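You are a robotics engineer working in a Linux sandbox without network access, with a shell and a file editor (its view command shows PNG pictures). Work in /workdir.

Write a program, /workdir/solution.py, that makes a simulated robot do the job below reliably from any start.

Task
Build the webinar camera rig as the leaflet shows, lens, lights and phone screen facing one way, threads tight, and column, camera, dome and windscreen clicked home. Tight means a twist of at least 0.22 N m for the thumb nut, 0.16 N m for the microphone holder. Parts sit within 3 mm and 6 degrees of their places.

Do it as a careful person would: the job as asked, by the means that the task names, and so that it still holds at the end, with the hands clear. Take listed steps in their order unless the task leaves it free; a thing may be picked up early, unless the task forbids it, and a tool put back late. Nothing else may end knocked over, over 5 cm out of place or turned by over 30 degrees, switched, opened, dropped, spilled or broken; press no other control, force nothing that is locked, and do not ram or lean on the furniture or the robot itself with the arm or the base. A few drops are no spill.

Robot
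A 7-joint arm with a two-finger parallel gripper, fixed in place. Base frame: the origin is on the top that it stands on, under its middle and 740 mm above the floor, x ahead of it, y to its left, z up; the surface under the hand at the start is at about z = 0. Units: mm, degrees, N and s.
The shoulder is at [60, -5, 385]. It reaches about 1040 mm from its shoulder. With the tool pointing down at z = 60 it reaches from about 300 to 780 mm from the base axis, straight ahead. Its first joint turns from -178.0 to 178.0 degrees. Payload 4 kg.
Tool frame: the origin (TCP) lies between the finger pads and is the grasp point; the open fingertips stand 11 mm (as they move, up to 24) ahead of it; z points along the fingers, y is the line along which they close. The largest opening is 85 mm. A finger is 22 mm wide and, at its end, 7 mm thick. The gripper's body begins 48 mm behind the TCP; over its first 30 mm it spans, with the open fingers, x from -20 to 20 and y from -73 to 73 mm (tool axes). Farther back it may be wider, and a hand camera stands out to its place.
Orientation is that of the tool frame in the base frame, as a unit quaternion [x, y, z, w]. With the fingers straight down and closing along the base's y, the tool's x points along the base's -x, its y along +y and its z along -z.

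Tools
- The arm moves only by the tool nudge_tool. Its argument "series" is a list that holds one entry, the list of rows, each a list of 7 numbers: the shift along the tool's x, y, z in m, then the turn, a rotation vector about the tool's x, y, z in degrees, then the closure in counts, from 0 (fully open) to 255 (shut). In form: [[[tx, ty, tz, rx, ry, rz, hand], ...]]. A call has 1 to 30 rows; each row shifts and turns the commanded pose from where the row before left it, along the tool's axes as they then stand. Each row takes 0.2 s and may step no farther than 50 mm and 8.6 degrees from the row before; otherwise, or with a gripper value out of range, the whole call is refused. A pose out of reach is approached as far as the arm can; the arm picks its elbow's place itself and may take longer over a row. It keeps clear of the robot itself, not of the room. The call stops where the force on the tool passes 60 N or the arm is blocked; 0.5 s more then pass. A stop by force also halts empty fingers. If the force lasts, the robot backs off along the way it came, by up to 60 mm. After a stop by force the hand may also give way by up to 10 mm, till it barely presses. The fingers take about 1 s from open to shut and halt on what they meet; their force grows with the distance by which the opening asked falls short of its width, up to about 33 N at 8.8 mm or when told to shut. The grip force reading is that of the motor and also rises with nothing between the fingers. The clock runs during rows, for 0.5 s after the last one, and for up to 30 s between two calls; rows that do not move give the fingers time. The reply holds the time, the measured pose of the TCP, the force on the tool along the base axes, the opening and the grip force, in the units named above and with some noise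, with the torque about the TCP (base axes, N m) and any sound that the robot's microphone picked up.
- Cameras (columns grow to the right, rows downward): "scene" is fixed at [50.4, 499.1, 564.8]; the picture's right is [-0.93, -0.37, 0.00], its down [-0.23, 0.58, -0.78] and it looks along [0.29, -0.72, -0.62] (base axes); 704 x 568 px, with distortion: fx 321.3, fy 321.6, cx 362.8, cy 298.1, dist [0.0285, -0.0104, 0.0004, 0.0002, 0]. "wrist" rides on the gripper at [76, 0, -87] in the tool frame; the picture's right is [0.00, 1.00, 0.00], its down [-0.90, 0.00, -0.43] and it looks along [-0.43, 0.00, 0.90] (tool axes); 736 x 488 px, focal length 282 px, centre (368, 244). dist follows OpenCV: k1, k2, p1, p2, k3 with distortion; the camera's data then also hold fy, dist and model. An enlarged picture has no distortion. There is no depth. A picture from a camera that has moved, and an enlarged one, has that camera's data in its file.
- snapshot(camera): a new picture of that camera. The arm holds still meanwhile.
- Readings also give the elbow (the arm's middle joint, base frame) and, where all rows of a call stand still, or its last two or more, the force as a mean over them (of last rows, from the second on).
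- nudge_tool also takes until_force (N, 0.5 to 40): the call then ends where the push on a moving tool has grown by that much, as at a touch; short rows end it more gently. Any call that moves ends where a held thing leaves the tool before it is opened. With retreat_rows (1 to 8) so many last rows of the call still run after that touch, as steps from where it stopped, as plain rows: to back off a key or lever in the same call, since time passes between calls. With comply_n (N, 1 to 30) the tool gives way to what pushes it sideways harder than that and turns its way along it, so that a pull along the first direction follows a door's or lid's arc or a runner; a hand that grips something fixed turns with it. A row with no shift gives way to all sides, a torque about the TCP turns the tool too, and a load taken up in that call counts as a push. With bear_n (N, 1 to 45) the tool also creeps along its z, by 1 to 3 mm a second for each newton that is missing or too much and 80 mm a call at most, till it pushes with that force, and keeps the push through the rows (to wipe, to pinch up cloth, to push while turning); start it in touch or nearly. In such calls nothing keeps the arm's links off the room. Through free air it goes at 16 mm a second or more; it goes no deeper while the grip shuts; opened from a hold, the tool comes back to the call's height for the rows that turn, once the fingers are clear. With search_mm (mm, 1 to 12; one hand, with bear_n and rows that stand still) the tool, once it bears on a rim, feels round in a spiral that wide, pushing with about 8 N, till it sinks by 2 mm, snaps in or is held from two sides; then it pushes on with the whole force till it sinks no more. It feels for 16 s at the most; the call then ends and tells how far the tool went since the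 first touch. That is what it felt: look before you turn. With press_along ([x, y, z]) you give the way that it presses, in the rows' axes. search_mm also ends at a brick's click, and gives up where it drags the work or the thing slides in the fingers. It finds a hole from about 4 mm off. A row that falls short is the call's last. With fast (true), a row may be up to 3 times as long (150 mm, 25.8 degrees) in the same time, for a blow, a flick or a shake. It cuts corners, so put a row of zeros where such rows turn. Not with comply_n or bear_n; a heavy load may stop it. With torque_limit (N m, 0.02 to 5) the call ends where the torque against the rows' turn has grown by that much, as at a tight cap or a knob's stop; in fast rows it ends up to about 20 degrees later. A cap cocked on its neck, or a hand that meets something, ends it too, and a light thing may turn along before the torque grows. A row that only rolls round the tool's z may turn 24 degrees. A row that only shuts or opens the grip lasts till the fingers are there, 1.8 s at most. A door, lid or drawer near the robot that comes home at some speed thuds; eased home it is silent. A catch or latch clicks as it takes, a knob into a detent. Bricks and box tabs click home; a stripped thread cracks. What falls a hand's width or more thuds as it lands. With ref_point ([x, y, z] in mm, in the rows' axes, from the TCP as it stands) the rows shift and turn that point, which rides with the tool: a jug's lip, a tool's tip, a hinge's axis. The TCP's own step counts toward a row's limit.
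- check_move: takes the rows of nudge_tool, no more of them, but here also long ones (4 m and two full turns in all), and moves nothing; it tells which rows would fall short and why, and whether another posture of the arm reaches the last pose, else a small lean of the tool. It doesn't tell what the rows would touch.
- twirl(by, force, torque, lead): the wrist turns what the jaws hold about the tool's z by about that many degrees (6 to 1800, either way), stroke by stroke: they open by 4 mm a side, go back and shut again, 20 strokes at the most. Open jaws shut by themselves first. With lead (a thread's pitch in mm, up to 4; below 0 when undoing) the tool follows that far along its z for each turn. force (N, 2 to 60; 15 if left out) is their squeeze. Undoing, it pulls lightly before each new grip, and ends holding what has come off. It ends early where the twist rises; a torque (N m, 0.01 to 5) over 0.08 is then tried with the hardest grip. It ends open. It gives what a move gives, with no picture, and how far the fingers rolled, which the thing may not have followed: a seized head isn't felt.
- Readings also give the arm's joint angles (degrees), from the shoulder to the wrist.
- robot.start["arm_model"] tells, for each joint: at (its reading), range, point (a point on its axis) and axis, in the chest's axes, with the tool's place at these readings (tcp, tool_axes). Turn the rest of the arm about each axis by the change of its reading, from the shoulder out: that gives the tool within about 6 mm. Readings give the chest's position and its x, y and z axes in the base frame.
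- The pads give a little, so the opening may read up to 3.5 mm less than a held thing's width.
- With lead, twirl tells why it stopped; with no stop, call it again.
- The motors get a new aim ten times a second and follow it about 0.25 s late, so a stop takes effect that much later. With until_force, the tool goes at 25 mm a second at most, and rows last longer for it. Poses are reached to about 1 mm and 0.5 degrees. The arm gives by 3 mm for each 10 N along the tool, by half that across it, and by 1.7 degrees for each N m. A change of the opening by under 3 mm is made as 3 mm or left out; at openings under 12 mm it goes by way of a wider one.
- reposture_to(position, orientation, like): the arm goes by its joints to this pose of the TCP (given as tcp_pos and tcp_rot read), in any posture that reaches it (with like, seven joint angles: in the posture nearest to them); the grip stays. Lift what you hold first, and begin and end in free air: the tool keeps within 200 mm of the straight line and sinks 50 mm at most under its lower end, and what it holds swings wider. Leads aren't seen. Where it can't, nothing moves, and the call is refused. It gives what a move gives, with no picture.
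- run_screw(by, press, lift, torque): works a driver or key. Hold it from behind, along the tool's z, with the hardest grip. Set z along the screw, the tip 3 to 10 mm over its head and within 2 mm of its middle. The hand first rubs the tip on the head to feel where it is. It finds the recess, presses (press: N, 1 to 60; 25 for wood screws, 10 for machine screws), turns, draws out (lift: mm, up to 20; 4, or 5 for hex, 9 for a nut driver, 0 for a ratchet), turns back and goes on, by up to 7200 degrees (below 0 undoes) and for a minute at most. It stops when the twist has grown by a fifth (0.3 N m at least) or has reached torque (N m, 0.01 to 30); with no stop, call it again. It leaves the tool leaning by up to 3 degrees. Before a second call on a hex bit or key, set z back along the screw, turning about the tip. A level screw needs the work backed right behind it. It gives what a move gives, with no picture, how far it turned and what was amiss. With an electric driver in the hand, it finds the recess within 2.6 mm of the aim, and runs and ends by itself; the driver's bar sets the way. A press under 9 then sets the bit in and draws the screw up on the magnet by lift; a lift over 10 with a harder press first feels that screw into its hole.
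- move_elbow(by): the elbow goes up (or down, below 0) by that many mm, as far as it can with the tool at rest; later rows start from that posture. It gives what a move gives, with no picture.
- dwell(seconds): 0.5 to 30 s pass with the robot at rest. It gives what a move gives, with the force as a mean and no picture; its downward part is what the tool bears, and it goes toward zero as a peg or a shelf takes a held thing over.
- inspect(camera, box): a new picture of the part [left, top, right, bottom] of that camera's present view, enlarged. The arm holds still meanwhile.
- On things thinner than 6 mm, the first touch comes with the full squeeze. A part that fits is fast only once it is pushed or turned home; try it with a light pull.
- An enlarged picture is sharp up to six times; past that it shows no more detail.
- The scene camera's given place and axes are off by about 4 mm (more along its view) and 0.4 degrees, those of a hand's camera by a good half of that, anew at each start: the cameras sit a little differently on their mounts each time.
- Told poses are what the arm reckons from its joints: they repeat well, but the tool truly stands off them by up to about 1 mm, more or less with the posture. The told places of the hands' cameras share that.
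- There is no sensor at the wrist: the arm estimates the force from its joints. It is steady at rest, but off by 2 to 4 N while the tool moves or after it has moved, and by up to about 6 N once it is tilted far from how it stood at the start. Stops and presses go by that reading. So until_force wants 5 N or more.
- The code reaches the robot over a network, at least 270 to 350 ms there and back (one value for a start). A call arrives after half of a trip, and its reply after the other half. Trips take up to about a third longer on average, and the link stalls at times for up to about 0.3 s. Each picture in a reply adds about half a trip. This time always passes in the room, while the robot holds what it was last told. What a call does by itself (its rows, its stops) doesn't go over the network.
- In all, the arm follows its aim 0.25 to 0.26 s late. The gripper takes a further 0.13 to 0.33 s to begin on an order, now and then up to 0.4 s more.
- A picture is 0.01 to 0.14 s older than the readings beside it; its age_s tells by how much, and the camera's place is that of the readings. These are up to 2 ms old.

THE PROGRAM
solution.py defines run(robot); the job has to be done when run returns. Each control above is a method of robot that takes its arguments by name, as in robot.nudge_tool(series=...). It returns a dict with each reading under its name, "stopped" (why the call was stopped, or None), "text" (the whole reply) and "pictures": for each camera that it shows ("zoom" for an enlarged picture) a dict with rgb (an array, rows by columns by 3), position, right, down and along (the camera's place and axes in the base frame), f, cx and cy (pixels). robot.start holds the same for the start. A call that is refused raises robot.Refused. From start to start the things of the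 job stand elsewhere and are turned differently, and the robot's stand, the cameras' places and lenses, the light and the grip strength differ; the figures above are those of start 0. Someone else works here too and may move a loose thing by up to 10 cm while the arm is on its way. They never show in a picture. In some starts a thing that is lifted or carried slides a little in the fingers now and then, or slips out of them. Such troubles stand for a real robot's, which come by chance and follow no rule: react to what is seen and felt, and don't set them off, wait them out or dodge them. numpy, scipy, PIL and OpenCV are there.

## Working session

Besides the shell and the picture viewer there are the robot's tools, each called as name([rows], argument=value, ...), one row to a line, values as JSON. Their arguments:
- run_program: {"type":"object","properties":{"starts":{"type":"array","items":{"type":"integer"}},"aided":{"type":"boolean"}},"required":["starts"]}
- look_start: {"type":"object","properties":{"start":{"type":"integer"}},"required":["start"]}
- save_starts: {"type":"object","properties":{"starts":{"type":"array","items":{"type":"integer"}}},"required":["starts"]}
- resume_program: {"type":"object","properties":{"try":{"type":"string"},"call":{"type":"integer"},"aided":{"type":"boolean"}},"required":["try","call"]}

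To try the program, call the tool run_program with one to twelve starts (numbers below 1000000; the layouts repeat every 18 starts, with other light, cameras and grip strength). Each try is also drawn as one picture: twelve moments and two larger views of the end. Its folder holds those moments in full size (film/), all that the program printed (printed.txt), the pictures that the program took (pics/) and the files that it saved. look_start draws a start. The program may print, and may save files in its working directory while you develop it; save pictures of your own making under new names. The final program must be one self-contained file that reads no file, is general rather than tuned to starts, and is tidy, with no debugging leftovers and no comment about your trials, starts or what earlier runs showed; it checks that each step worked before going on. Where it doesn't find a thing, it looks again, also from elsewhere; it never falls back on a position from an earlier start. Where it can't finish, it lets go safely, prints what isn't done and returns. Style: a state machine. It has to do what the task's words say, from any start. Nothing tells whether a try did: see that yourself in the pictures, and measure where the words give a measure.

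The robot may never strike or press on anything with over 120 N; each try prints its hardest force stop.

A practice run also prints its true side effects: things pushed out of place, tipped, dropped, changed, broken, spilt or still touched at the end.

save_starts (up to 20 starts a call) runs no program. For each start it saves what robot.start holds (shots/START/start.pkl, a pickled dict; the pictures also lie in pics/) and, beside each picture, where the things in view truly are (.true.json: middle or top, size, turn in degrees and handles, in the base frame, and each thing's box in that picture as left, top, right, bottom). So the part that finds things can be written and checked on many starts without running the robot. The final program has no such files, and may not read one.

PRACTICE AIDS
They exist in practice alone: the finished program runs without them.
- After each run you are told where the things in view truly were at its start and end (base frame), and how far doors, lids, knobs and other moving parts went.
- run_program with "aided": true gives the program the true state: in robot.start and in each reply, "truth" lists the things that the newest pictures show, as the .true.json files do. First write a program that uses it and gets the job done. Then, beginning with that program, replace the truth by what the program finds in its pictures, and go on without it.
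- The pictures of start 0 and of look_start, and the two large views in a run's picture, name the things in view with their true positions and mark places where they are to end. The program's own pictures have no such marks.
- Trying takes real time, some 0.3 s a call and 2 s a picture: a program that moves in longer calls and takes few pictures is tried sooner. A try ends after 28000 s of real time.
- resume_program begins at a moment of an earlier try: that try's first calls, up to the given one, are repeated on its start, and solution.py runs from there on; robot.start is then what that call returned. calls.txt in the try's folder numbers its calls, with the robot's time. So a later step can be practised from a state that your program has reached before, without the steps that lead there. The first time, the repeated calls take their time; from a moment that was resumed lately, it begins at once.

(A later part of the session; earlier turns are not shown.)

```bash
cd /workdir && cat src/j_finding.py; cat dev/lib.py dev/build.py dev/t_collect.py tmp/fake.py tmp/s1.py
```

```text
# ----------------------------------------------------------- finding things

def tilts(*degrees):
    return [np.array([np.sin(a), 0, np.cos(a)]) for a in np.radians(degrees)]


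ANY_WAY_UP = [X, -X, Y, -Y, Z, -Z, *sphere_points(30)]
# For each kind: the paint that gives it away, and its directions that may point up when it lies about.
CLUES = {
    "holder": ("teal", tilts(0, 25, 90, 155, 180)), "column": (None, tilts(0, 86)),
    "crossbar": ("blue", [Z, -Z]), "washer": ("white", tilts(0, 25, 90)), "nut": ("orange", tilts(0, 25, 90)),
    "camera": ("black", ANY_WAY_UP), "dome": ("red", tilts(0, 70, 90, 110, 180)), "light": ("black", ANY_WAY_UP),
    "diffuser": ("cream", [Z, Y, X]), "cradle": ("green", ANY_WAY_UP), "microphone": (None, tilts(0, 70, 90, 105, 180)),
    "phone": (None, [Z, Y, -Y]), "windscreen": ("yellow", tilts(0, 25, 70, 90, 110, 180)),
}
COARSE_TO_FINE = [(4, 5), (4, 4), (2.5, 3), (2.5, 3), (2.5, 2), (1.5, 2), (1.5, 1.5), (1.5, 1)]
FINE = [(1.5, 2), (1.5, 1.5), (1.5, 1), (0.8, 1), (0.8, 0.7), (0.8, 0.5), (0.8, 0.3)]


class Relief:
    """A height map of the desk with the known things on it."""

    CELL, CORNER, SIZE = 2.0, np.array([-600, -300]), (300, 600)

    def __init__(self, board, things):
        self.to_board = inverse(board)
        heights = np.zeros(self.SIZE, np.float32)
        for shape, T in [(MAT, board), *things]:
            own = np.zeros_like(heights)
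            points = apply(self.to_board @ T, shape.cloud)
            cells = np.clip(((points[:, :2] - self.CORNER) / self.CELL).round().astype(int), 0, np.array(self.SIZE[::-1]) - 1)
            np.maximum.at(own, (cells[:, 1], cells[:, 0]), points[:, 2])
            span = int(shape.skin_gap / self.CELL) + 2 | 1
            heights = np.maximum(heights, cv2.morphologyEx(own, cv2.MORPH_CLOSE, np.ones((span, span))))
        self.low, self.high = cv2.erode(heights, np.ones((3, 3))), cv2.dilate(heights, np.ones((3, 3)))

    def under(self, points, heights):
        cells = (apply(self.to_board, points)[..., :2] - self.CORNER) / self.CELL
        return sample(heights, cells)

    def misfit(self, shape, poses):
        """A penalty for poses that sink into what is there, or float over it."""
        points = apply(poses, shape.edge[::len(shape.edge) // 70 + 1])
        sunk = np.clip(self.under(points, self.low) - points[..., 2] - 1.5, 0, 10).mean(1)
        afloat = np.clip((points[..., 2] - self.under(points, self.high)).min(1) - 3, 0, 15)
        return 0.25 * sunk + 0.015 * afloat


def mat_grey(view, board, usual):
    """The mat's colour in a view, which tells its exposure and its cast."""
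    pixels = np.dstack(np.meshgrid(*(np.arange(6, n, 12) for n in view.size))).reshape(-1, 2)
    pixels = pixels[view.free[pixels[:, 1], pixels[:, 0]] > 0]
    tones = np.log(cv2.blur(view.rgb, (5, 5))[pixels[:, 1], pixels[:, 0]] + 4.0)
    spots = np.abs(apply(inverse(board @ shift(0, 45)), view.on_plane(pixels, BOARD_TOP))[:, :2])
    on_mat = np.all(np.abs(apply(inverse(board), view.on_plane(pixels, BOARD_TOP))[:, :2]) < BOARD_HALF, 1)
    on_mat &= np.any(spots > (140, 90), 1)
    casts = tones - tones.mean(1, keepdims=True)
    if usual is not None:
        on_mat &= np.linalg.norm(casts - usual, axis=1) < 0.08
    if on_mat.sum() < 150:
        return (USUAL_CAST if usual is None else usual) + np.percentile(tones.mean(1), 55)
    return np.median(casts[on_mat], 0) + np.percentile(tones[on_mat].mean(1), 60)


USUAL_CAST = np.array([0.13, 0.0, -0.13])


def votes_for(paint, points, evidence):
    """How much the views speak for the paint at each point."""
    votes = 0
    for e in evidence:
        local = apply(inverse(e.view.camera), points)
        flat = (local[:, :2] / np.maximum(local[:, 2:], 1)).T[:, :, None].astype(np.float32)
        votes = votes + np.concatenate([e.read((paint,), 4, part) for part in np.array_split(flat, 8, 1)])[:, 0]
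    return votes / len(evidence)


def search(kind, evidence, relief, spots, seeds=(), count=1):
    """The likeliest poses of a part that rests at one of the spots, with their scores, the best first."""
    shape, (paint, ups) = SHAPES[kind], CLUES[kind]
    spots = np.column_stack([spots[:, :2], np.minimum(relief.under(spots[None], relief.low)[0], 24)])
    if paint:
        middles = spots + Z * np.clip(np.min(shape.high - shape.low) / 1.5, 0, 22)
        votes = votes_for(paint, middles, evidence)
        if kind == "light":
            votes = np.maximum(votes, votes_for("lamp", middles, evidence) - 0.3)
        spots = spots[np.argsort(-votes)[:int(shape.radius ** 2 / 12 * count) + 25]]
    turns = standings(ups, np.clip(700 / shape.radius, 9, 24), shape.round)
    rests = moved(turns, -apply(turns, shape.middle[None])[:, 0] * (1, 1, 0) - apply(turns, shape.edge).min(1) * Z)
    poses = pose(None, spots)[:, None] @ rests
    poses = poses.reshape(-1, 4, 4)
    if len(poses) > 120000:
        poses = poses[np.random.default_rng(0).choice(len(poses), 120000, replace=False)]

    def rate(tried, blur):
        return scores(shape, tried, evidence, blur) - relief.misfit(shape, tried)

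    poses = poses[np.argsort(-scores(shape, poses, evidence, 4, stride=3))[:4000]]
    poses = distinct(shape, poses, rate(poses, 4), 24 * count, 0.3 * shape.radius)
    poses, merits = evolve(shape, poses, rate, COARSE_TO_FINE)
    poses = np.array([*distinct(shape, poses, merits, 6 * count, 0.2 * shape.radius), *seeds])
    poses, merits = evolve(shape, poses, rate, FINE)
    order = np.argsort(-merits)
    return poses[order], merits[order]


def straightened(picture):
    """A picture of the fixed camera as a view without distortion."""
    if "dist" in picture:
        lens, plain = (np.array([[picture["f"], 0, picture["cx"] - 0.5], [0, fy, picture["cy"] - 0.5], [0, 0, 1]])
                       for fy in (picture["fy"], picture["f"]))
        picture = dict(picture, rgb=cv2.undistort(picture["rgb"], lens, np.array(picture["dist"], float), None, plain))
    return View(picture, None, None, Mount())


ON_THE_LEVEL = np.diag([1, 1, 0, 0, 0, 1.0])
LANDMARKS = [(SHAPES["crossbar"], HOMES["crossbar"][0]), (SHAPES["base"], BASE_ON_BOARD), (RACK, np.eye(4))]


def find_board(views, near=None):
    """The board's pose and its score, by the crossbar, the base, the mat and the rack on it."""
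    def rate(boards, blur):
        return sum(scores(shape, boards @ T, evidence, blur) for shape, T in [*LANDMARKS, (MAT, np.eye(4))])

    if near is not None:
        evidence = [Evidence(v, mat_grey(v, near, None), np.linalg.norm(v.eye - near[:3, 3])) for v in views]
        boards, merits = evolve(SHAPES["base"], np.array([near] * 4), rate, [(6, 9), (6, 6), *COARSE_TO_FINE], ON_THE_LEVEL)
        return boards[merits.argmax()], merits.max()
    evidence = [Evidence(v, USUAL_CAST + np.log(np.median(v.rgb) + 4), 600) for v in views]
    spots = np.array([(x, y, 25) for x in range(-900, 901, 10) for y in range(-900, 901, 10) if 200 < np.hypot(x, y) < 950])
    spots = spots[np.argsort(-votes_for("blue", spots, evidence))[:350]] - 5 * Z
    bars = (pose(None, spots)[:, None] @ turn(Z, np.arange(0, 360, 6))).reshape(-1, 4, 4)
    boards = bars @ inverse(HOMES["crossbar"][0])
    boards = boards[np.argsort(-scores(SHAPES["crossbar"], bars, evidence, 9, stride=3))[:3000]]
    boards = distinct(SHAPES["base"], boards, rate(boards, 9), 12, 40)
    boards, merits = evolve(SHAPES["base"], boards, rate, [(9, 9), (9, 7), (6, 6), (6, 4), (4, 4), (4, 3)], ON_THE_LEVEL)
    return boards[merits.argmax()], merits.max()


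def find_leaflet(evidence, middle, extent):
    """The leaflet's pose and its score; it stands within some mm of a pose of its lower edge."""
    shape, offsets = SHAPES["leaflet"], np.arange(-extent, extent + 1, 15)
    places = np.array([middle @ shift(x, y) for x in offsets for y in offsets])
    poses = (places[:, None] @ turn(Z, np.arange(-45, 46, 5)) @ LEAFLET_LEAN).reshape(-1, 4, 4)

    def rate(tried, blur):
        return scores(shape, tried, evidence, blur)

    poses = distinct(shape, poses, scores(shape, poses, evidence, 9, stride=2), 5, 30)
    poses, merits = evolve(shape, poses, rate, [(9, 10), (9, 7), (6, 6), (6, 4), (4, 4), (4, 3)], ON_THE_LEVEL)
    return poses[merits.argmax()], merits.max()


import glob,sys,pickle,json,time
sys.path.insert(0,'/workdir/tmp')
from mos import mosaic
for _f in sorted(glob.glob('/workdir/src/[a-y]_*.py')): exec(compile(open(_f).read(),_f,'exec'))
np.set_printoptions(precision=2,suppress=True,linewidth=170)
def overlay(view,items,crop=None,gamma=.7,size=None):
    im=(255*(view.rgb/255.)**gamma).astype(np.uint8).copy(); k=1;o=np.zeros(2)
    if crop is not None:
        sh,T=items[0]; uv=view.project(apply(T,sh.edge))[0]; c=(uv.max(0)+uv.min(0))/2; r=max(10,min(400,(uv.max(0)-uv.min(0)).max()/2*crop))
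        k=size/(2*r);o=c-r; im=cv2.warpAffine(im,np.array([[k,0,-o[0]*k],[0,k,-o[1]*k]]),(size,size),flags=cv2.INTER_CUBIC)
    for sh,T in items:
        idx=edges_in_view(sh,T,view,most=3000)
        for u in (view.project(apply(T,sh.edge[idx]))[0]-o)*k: cv2.circle(im,(int(u[0]*16),int(u[1]*16)),14,(0,255,0),-1,cv2.LINE_AA,4)
    return im
def dims_fit(items,mount,iters=(3,2,1.5,1.2,1,.8,.7,.6,.6),cal=True,free=True):
    """items: list of [name,T,views,prior]; fits poses, mount and the faces of the shapes"""
    def params(sh):
        out=[]
        for k,p in enumerate(sh.pieces):
            out+= [(k,a,s) for a in range(3) for s in (0,1)] if isinstance(p,Box) else [(k,a,i) for i in range(len(p.radii)) for a in 'rz']
        return out
    def basis(sh,pts):
        P=params(sh);D=np.zeros((len(pts),len(P),3))
        for j,(k,a,s) in enumerate(P):
            p=sh.pieces[k]
            if isinstance(p,Box):
                on=np.all((pts>p.low-1e-6)&(pts<p.high+1e-6),1)&(((np.abs(pts-p.low)<1e-6)|(np.abs(pts-p.high)<1e-6)).sum(1)>=2)
                D[on&(np.abs(pts[:,a]-(p.low,p.high)[s][a])<1e-6),j,a]=1
            else:
                q=apply(inverse(p.place),pts);r=np.hypot(q[:,0],q[:,1]);on=np.abs(r-np.interp(q[:,2],p.heights,p.radii))<1e-4
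                on&=(q[:,2]>p.heights[0]-1e-6)&(q[:,2]<p.heights[-1]+1e-6)
                w=np.interp(q[:,2],p.heights,np.eye(len(p.radii))[s])*on
                d=unit(q*[1,1,0]) if a=='r' else np.tile(Z,(len(q),1))
                D[:,j]=w[:,None]*(d@p.place[:3,:3].T)
        return D
    import copy
    names=sorted({i[0] for i in items});sh={n:copy.copy(SHAPES[n]) for n in names};D={n:basis(SHAPES[n],SHAPES[n].edge) for n in names}
    off={};N=6+6*len(items)
    for n in names: off[n]=N;N+=D[n].shape[1]
    x=np.zeros(N);T0=[i[1].copy() for i in items]
    for it,reach in enumerate(np.repeat(iters,2)):
        A=np.zeros((N,N));b=np.zeros(N);Pm=leeway(2.5,.3)*(1 if cal else 1e6);A[:6,:6]=Pm;b[:6]=-Pm@mount.error*cal
        for n in names:
            s=slice(off[n],off[n]+D[n].shape[1]);w=(1/1.5**2 if free and it>3 else 1e3);A[s,s]+=np.eye(D[n].shape[1])*w;b[s]-=x[s]*w
            sh[n].edge=SHAPES[n].edge+np.einsum('pjk,j->pk',D[n],x[s])
        for k,(n,T,views,prior) in enumerate(items):
            c=apply(T,sh[n].middle);s=slice(6+6*k,12+6*k)
            drift=np.r_[c-apply(T0[k],sh[n].middle),Rotation.from_matrix(T[:3,:3]@T0[k][:3,:3].T).as_rotvec()];A[s,s]+=prior;b[s]-=prior@drift
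            for v in views:
                idx=edges_in_view(SHAPES[n],T,v,most=900)
                if len(idx)<6: continue
                J,g,w=edge_equations(sh[n],T,v,idx,reach,c);F=np.zeros((len(idx),N));F[:,s]=J
                pts=apply(T,sh[n].edge[idx]);R=v.camera[:3,:3];F[:,:3]=-J[:,:3]@R;F[:,3:6]=-np.cross(pts-v.eye,J[:,:3])@R
                F[:,off[n]:off[n]+D[n].shape[1]]=np.einsum('pjk,pk->pj',D[n][idx],J[:,:3]@T[:3,:3])
                A+=F.T*w@F;b+=F.T@(w*g)
        d=np.linalg.solve(A,b);x+=d;mount.set(mount.error+d[:6])
        for k,i in enumerate(items): i[1]=nudged(i[1],apply(i[1],sh[i[0]].middle),d[6+6*k:12+6*k])
    dg=np.diag(A)
    if free:
      for n in names:
        P=params(SHAPES[n]);line=n+': '
        for k,p in enumerate(SHAPES[n].pieces):
            t=[]
            for j,(kk,a,s) in enumerate(P):
                if kk!=k: continue
                v=(p.low,p.high)[s][a] if isinstance(p,Box) else (p.radii if a=='r' else p.heights)[s]
                t.append(f'{v+x[off[n]+j]:.1f}' if dg[off[n]+j]>8 else f'({v:g})')
            line+=('B[' if isinstance(p,Box) else 'L[')+' '.join(t)+'] '
        print(line)
    print('mount',mount.error[:3],np.degrees(mount.error[3:]))
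    return sh
def load_ov(n):
    st,L=pickle.load(open(f'/workdir/data/ov{n}.pkl','rb'));M=Mount();V=[View(p,T,85,M) for p,T in L]
    tr=json.load(open(f'/workdir/shots/{n}/pics/000_scene.true.json'))['things']
    cb=[t for t in tr if t['name']=='crossbar'][0]
    return st,V,M,shift(*cb['centre'][:2])@turn(Z,cb['yaw'])@shift(0,112),tr
import glob,sys
s=''.join(open(f).read() for f in sorted(glob.glob('/workdir/src/[a-y]_*.py')))
for f in sys.argv[1:]: s+=open(f).read()
open('/workdir/solution.py','w').write(s); compile(s,'s','exec'); print(s.count('\n'),'lines')
import pickle,time
def run(robot):
    out=open('o.txt','w')
    def P(*x): print(*x,file=out,flush=True)
    arm=Arm(robot); tr=robot.start['truth']
    cb=[t for t in tr if t['name']=='crossbar'][0]
    board=shift(*cb['centre'][:2])@turn(Z,cb['yaw'])@shift(0,112)
    things=[(Shape(Box(940,440,(0,100),'x'),gap=30,skin_gap=30),board),(Shape(Box(70,12,(0,145),'x')),board@shift(320,85)),(Shape(Box(560,(0,30),(0,300),'x'),gap=20,skin_gap=20),board@shift(0,215)@LEAFLET_LEAN)]
    room=Room(board,things); low=Room(board,things[1:]); log=[]
    zones=[((-290,0),(190,215),400,3,2),((0,0),(150,170),330,2,2),((300,-10),(170,190),380,3,2)]
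    zones.sort(key=lambda z:apply(board,(*z[0],0))@arm.tool[:3,3]*0+z[0][0]*np.sign(apply(inverse(board),arm.tool[:3,3])[0]+1e-6)*-1)
    for c,h,D,n,tiles in zones:
        eyes=[];tg=apply(board,(*c,20));pts=apply(board,np.r_[c,35]+CORNERS*np.r_[h,30]*[.9,.9,1])
        for i in range(n):
            t=time.time()
            for tool in itertools.islice(choose_vantage(arm,room,tg,D,eyes),4):
                try: arm.travel(tool,room); break
                except Trouble as e: P('trouble',e)
            t1=time.time()-t
            v=arm.photograph(pts,tiles); eyes.append(v.eye); log.append(v)
            P(c,arm.reply['time_s'],round(t1,1),round(time.time()-t,1),round(time.process_time(),1),arm.q,v.f,v.size,angle(v.eye-tg,Z).round())
    L=[]
    for v in log:
        c=v.told;L.append((dict(rgb=v.rgb,position=c[:3,3],right=c[:3,0],down=c[:3,1],along=c[:3,2],f=v.f,cx=v.centre[0]+.5,cy=v.centre[1]+.5),v.tool))
    pickle.dump((robot.start,L),open('log.pkl','wb'))
# dry run of motion planning with a kinematic stand-in
exec(open('/workdir/dev/lib.py').read())
class Fake:
    class Refused(Exception):pass
    def __init__(s,n):
        s.start=pickle.load(open(f'/workdir/shots/{n}/start.pkl','rb'));s.start['truth']=json.load(open(f'/workdir/shots/{n}/pics/000_scene.true.json'))['things']
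        s.K=Kinematics(s.start);s.q=np.array(s.start['joint angles']);s.t=0;s.o=85;s.rep=0
    def rep_(s):
        T=s.K.forward(s.q)[0];return {'tcp_pos':T[:3,3],'tcp_rot':Rotation.from_matrix(T[:3,:3]).as_quat(),'joint angles':s.q.round(),'opening':s.o,'ft_force':[0,0,0],'stopped':None,'time_s':round(s.t,1),'text':''}
    def nudge_tool(s,series,**k):
        T=s.K.forward(s.q)[0];P=[]
        for r in series[0]:
            assert np.linalg.norm(r[:3])<=.05 and np.linalg.norm(r[3:6])<=8.6
            T=T@pose(Rotation.from_rotvec(r[3:6],degrees=True).as_matrix(),np.array(r[:3])*1000);P.append(T)
        s.q=s.K.follow(s.q,P)[-1];s.t+=.2*len(P)+.8;s.o=85*(1-r[6]/255);return s.rep_()
    def reposture_to(s,position,orientation,like):
        s.t+=np.abs(s.q-like).max()/20+.8;s.q=np.array(like);s.rep+=1;return s.rep_()
    def inspect(s,camera,box):
        p=dict(s.start['pictures']['wrist']);z=736/(box[2]-box[0]);e=s.K.forward(s.q)[0]@EYE;p.update(f=282*z,cx=(368-box[0])*z,cy=(244-box[1])*z,position=e[:3,3],right=e[:3,0],down=e[:3,1],along=e[:3,2]);s.t+=.5
        return {'pictures':{'zoom':p}}
if __name__=='__main__':
    import os;exec(open('/workdir/dev/t_collect.py').read());os.chdir('/workdir/tmp')
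    for n in (15,7):
        f=Fake(n);run(f);print(open('o.txt').read(),f.rep)
exec(open('/workdir/dev/lib.py').read())
cal=pickle.load(open('data/cal.pkl','rb'))
TN={'holder':'microphone holder','nut':'thumb nut','dome':'signal dome','windscreen':'foam windscreen','cradle':'phone cradle','camera':'small camera','light':'video light','microphone':'pencil microphone','column':'square column'}
ims=[];out={}
for n in eval(sys.argv[1]):
    st,V,M,B,tr=load_ov(n);M.set(cal[n])
    known=[(RACK,B),(SHAPES['base'],B@BASE_ON_BOARD),(SHAPES['crossbar'],B@shift(0,-82,20)),(SHAPES['phone'],B@shift(320,85,8)),(SHAPES['diffuser'],B@shift(320,-120,8)),(SHAPES['diffuser'],B@shift(210,-120,8))]
    G=np.array([mat_grey(v,B,None) for v in V]);usual=np.median(G-G.mean(1,keepdims=True),0)
    E=[Evidence(v,mat_grey(v,B,usual),np.linalg.norm(v.eye-v.on_plane(v.size*[.5,.3],20))) for v in V]
    rel=Relief(B,known);line=f'{n}: '
    for kind in (sys.argv[2].split(',') if len(sys.argv)>2 else TN):
        right=kind in('light','cradle');xs=np.arange(60,470,6) if right else np.arange(-480,-60,6)
        spots=apply(B,np.array([(x,y,0) for x in xs for y in np.arange(-215,225,6)]))
        ev=[e for e in E if (apply(inverse(B),e.view.on_plane(e.view.size*[.5,.25],20))[0])*(1 if right else -1)>120]
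        t=time.time();P,m=search(kind,ev,rel,spots,count=2 if kind=='light' else 1);sh=SHAPES[kind]
        c=apply(P,sh.middle[None])[:,0];k2=[0]+([int(np.argmax(np.linalg.norm(c-c[0],axis=1)>35))] if kind=='light' else [])
        for k in k2:
            T=P[k];tt=min((t for t in tr if t['name']==TN[kind]),key=lambda t:np.linalg.norm(c[k]-t['centre']))
            err=np.linalg.norm(c[k]-tt['centre']);dt=angle(T[:3,2],Z)-tt['tilt']
            alt=[mm for p,mm in zip(P,m) if np.linalg.norm(apply(p,sh.middle)-c[k])<20 and (angle(p[:3,2],T[:3,2])>30 or (not sh.round and kind in('light','camera') and turn_between(p,T)>30))]
            bad=err>4 or abs(dt)>7
            line+=f"{kind[:4]} {m[k]:.2f}/{max(alt,default=0):.2f} "+(f"**e{err:.0f} t{dt:.0f}** " if bad else '')
            out[n,kind,k>0]=T
            if bad or len(sys.argv)>3:
                for e in ev[:3]:
                    im=overlay(e.view,[(sh,T)],1.5,size=200);cv2.putText(im,f'{n} {kind}',(2,14),0,.5,(255,255,0));ims.append(im)
        line+=f'({time.time()-t:.1f}s) '
    print(line,flush=True)
if ims: mosaic(ims,9,'tmp/a.jpg')
pickle.dump(out,open('tmp/found.pkl','wb'))
```

View /workdir/start0/pics/000_scene.png

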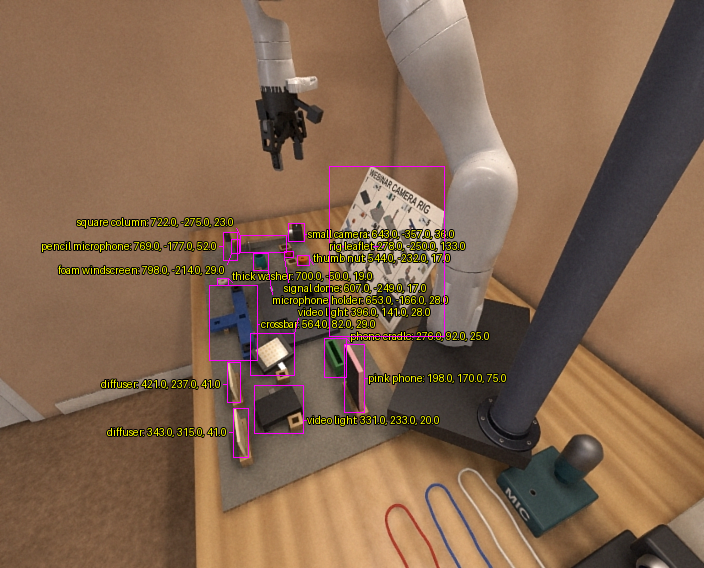

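```bash
cd /workdir && python3 -c "
import cv2
a=cv2.imread('tmp/leaf.png');print(a.shape);cv2.imwrite('tmp/b.jpg',cv2.resize(a,(1400,int(1400*a.shape[0]/a.shape[1])),interpolation=cv2.INTER_AREA))"; cat tmp/s2.py tmp/mos.py; ls runs
```

```text
(1464, 2208, 3)
exec(open('/workdir/dev/lib.py').read())
ims=[]
for n in range(18):
    st,V,M,B,tr=load_ov(n);t=time.time()
    sc=straightened(st['pictures']['scene']);w=View(st['pictures']['wrist'],pose(Rotation.from_quat(st['tcp_rot']).as_matrix(),st['tcp_pos']),85,M)
    b,m=find_board([sc,w]);D=inverse(B)@b;t1=time.time()-t
    ev=[Evidence(v,mat_grey(v,b,None),600) for v in (sc,w)]
    L,ml=find_leaflet(ev,b@shift(0,230),150)
    tl=[t for t in tr if t['name']=='rig leaflet']
    b2,m2=find_board(V,b);D2=inverse(B)@b2
    print(n,D[:2,3],turn_between(B,b).round(1),round(m,2),round(t1,1),'|',D2[:2,3],turn_between(B,b2).round(1),round(m2,2),'| leaf',round(ml,2),[apply(inverse(L@inverse(LEAFLET_LEAN)),t['centre'])[:2] for t in tl],round(time.time()-t,1))
    ims.append(overlay(sc,[(SHAPES['leaflet'],L),(MAT,b)]))
mosaic(ims,6,'tmp/a.jpg',.45)
import pickle,cv2,numpy as np,sys
def mosaic(ims,cols,out,scale=1.0,gamma=1.0):
    ims=[cv2.resize(i,None,fx=scale,fy=scale,interpolation=cv2.INTER_AREA) if scale!=1 else i for i in ims]
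    h=max(i.shape[0] for i in ims);w=max(i.shape[1] for i in ims)
    rows=(len(ims)+cols-1)//cols
    M=np.zeros((rows*h,cols*w,3),np.uint8)
    for k,i in enumerate(ims): M[k//cols*h:k//cols*h+i.shape[0],k%cols*w:k%cols*w+i.shape[1]]=i
    if gamma!=1: M=(255*(M/255.)**gamma).astype(np.uint8)
    cv2.imwrite(out,M[:,:,::-1],[1,90])
if __name__=='__main__':
    tr,log=pickle.load(open(sys.argv[1]+'/log.pkl','rb'))
    ims=[]
    for k,l in enumerate(log):
        if any(n in l[0] for n in sys.argv[2].split(',')):
            im=l[3]['rgb'][:,88:648].copy(); cv2.putText(im,f'{k} {l[0]}',(5,25),0,.8,(255,255,0),2); ims.append(im)
    mosaic(ims,int(sys.argv[3]),'tmp/a.jpg',float(sys.argv[4]),.8)
002_start13
003_start13
004_start12
004_start6
005_start12
005_start6
006_start13
007_start13
008_start0
008_start1
008_start2
008_start3
008_start4
008_start5
008_start6
008_start7
008_start8
009_start10
009_start11
009_start12
009_start13
009_start14
009_start15
009_start16
009_start17
009_start9
010_start15
```

View /workdir/tmp/b.jpg

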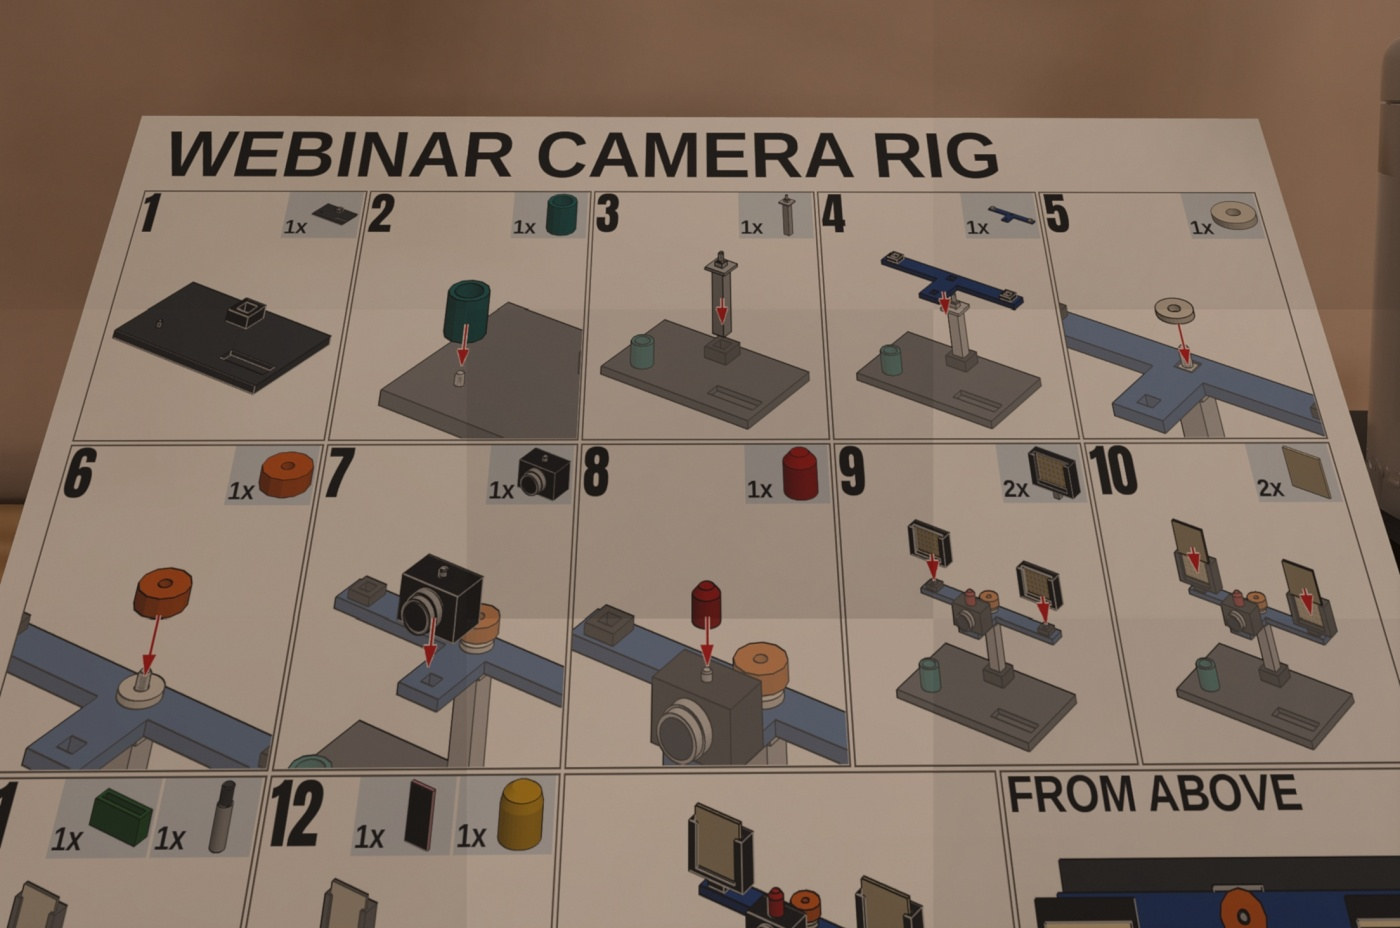

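View /workdir/tmp/a.jpg

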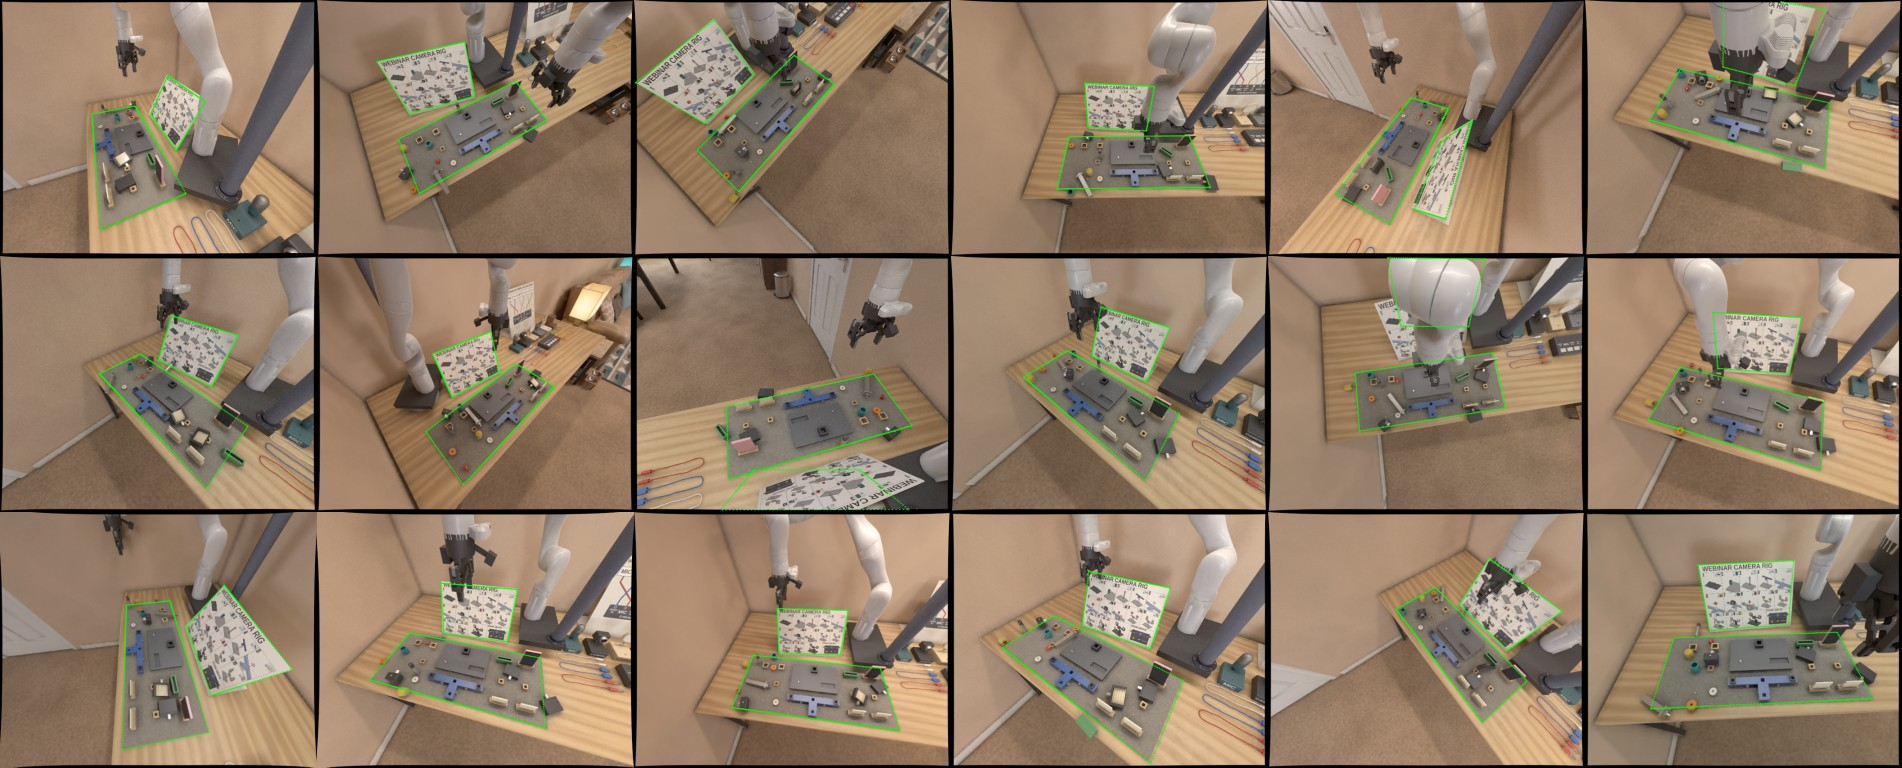

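```bash
cd /workdir && python3 - <<'E'
import json
for n in range(18):
    tr=json.load(open(f'shots/{n}/pics/000_scene.true.json'))['things']
    print(n,' '.join(f"{t['name'].split()[-1][:4]}:{t.get('tilt',0):.0f}" for t in tr if t['name'].split()[-1] in('holder','nut','dome','windscreen','cradle','camera','light','microphone','column')))
print(tr[0]); print([t['name'] for t in tr])
import pickle
st=pickle.load(open('shots/0/start.pkl','rb'));print(st['arm_model']['range'])
E
cat runs/010_start15/calls.txt | head; ls runs/010_start15
```

```text
0 ligh:65 ligh:90 micr:0 crad:0 colu:86 nut:0 came:0 dome:90 hold:0 wind:0
1 ligh:100 ligh:90 micr:0 crad:0 colu:81 nut:9 came:0 dome:90 hold:0 wind:0
2 ligh:0 ligh:95 micr:0 crad:0 colu:86 nut:0 came:0 dome:90 hold:0 wind:87
3 ligh:90 ligh:98 micr:0 crad:0 colu:85 nut:0 came:0 dome:90 hold:23 wind:0
4 ligh:0 ligh:90 micr:0 crad:0 colu:86 nut:9 came:0 dome:90 hold:0 wind:0
5 ligh:90 ligh:90 micr:0 crad:90 colu:86 nut:0 came:0 dome:90 hold:0 wind:0
6 ligh:72 ligh:65 micr:69 crad:9 colu:81 nut:9 came:0 dome:90 hold:0 wind:0
7 ligh:93 ligh:90 micr:0 crad:0 colu:86 nut:0 came:0 dome:90 hold:0 wind:0
8 ligh:101 ligh:90 micr:0 crad:13 colu:87 nut:0 came:0 dome:90 hold:0 wind:20
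9 ligh:91 ligh:90 micr:0 crad:0 colu:86 nut:0 came:3 dome:90 hold:0 wind:0
10 ligh:101 ligh:90 micr:0 crad:0 colu:91 nut:0 came:0 dome:90 hold:0 wind:89
11 ligh:92 ligh:90 micr:0 crad:0 colu:86 nut:9 came:0 dome:90 hold:0 wind:89
12 ligh:90 ligh:90 micr:0 crad:0 colu:86 nut:0 came:0 dome:90 hold:0 wind:0
13 ligh:94 ligh:90 micr:0 crad:0 colu:86 nut:9 came:0 dome:90 hold:0 wind:17
14 ligh:90 ligh:90 micr:0 crad:0 colu:86 nut:0 came:0 dome:90 hold:0 wind:16
15 ligh:90 ligh:90 micr:0 crad:90 colu:86 nut:0 came:0 dome:90 hold:0 wind:88
16 ligh:27 ligh:90 micr:0 crad:0 colu:90 nut:0 came:0 dome:90 hold:0 wind:0
17 ligh:90 ligh:97 micr:90 crad:0 colu:84 nut:0 came:0 dome:90 hold:0 wind:0
{'name': 'crossbar', 'centre': [340.0, 457.0, 29.0], 'size': [270.0, 90.0, 18.0], 'yaw': 180.0, 'tilt': 0, 'foot_top_z': [20.0, 38.0], 'box': [316, 362, 474, 420]}
['crossbar', 'thick washer', 'video light', 'diffuser', 'video light', 'diffuser', 'pencil microphone', 'phone cradle', 'pink phone', 'square column', 'thumb nut', 'small camera', 'signal dome', 'microphone holder', 'foam windscreen', 'rig parts board']
[[-175.0, 175.0], [-126.0, 126.0], [-175.0, 175.0], [2.0, 145.0], [-175.0, 175.0], [-117.0, 117.0], [-175.0, 175.0]]
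1 1.9 s nudge_tool
2 2.3 s inspect
3 3.8 s dwell
4 4.2 s inspect
5 5.7 s dwell
6 6.1 s inspect
7 7.6 s dwell
8 10.1 s nudge_tool
9 10.5 s inspect
10 12.0 s dwell
calls.txt
film
film.png
log.pkl
o.txt
pics
printed.txt
solution.py
```

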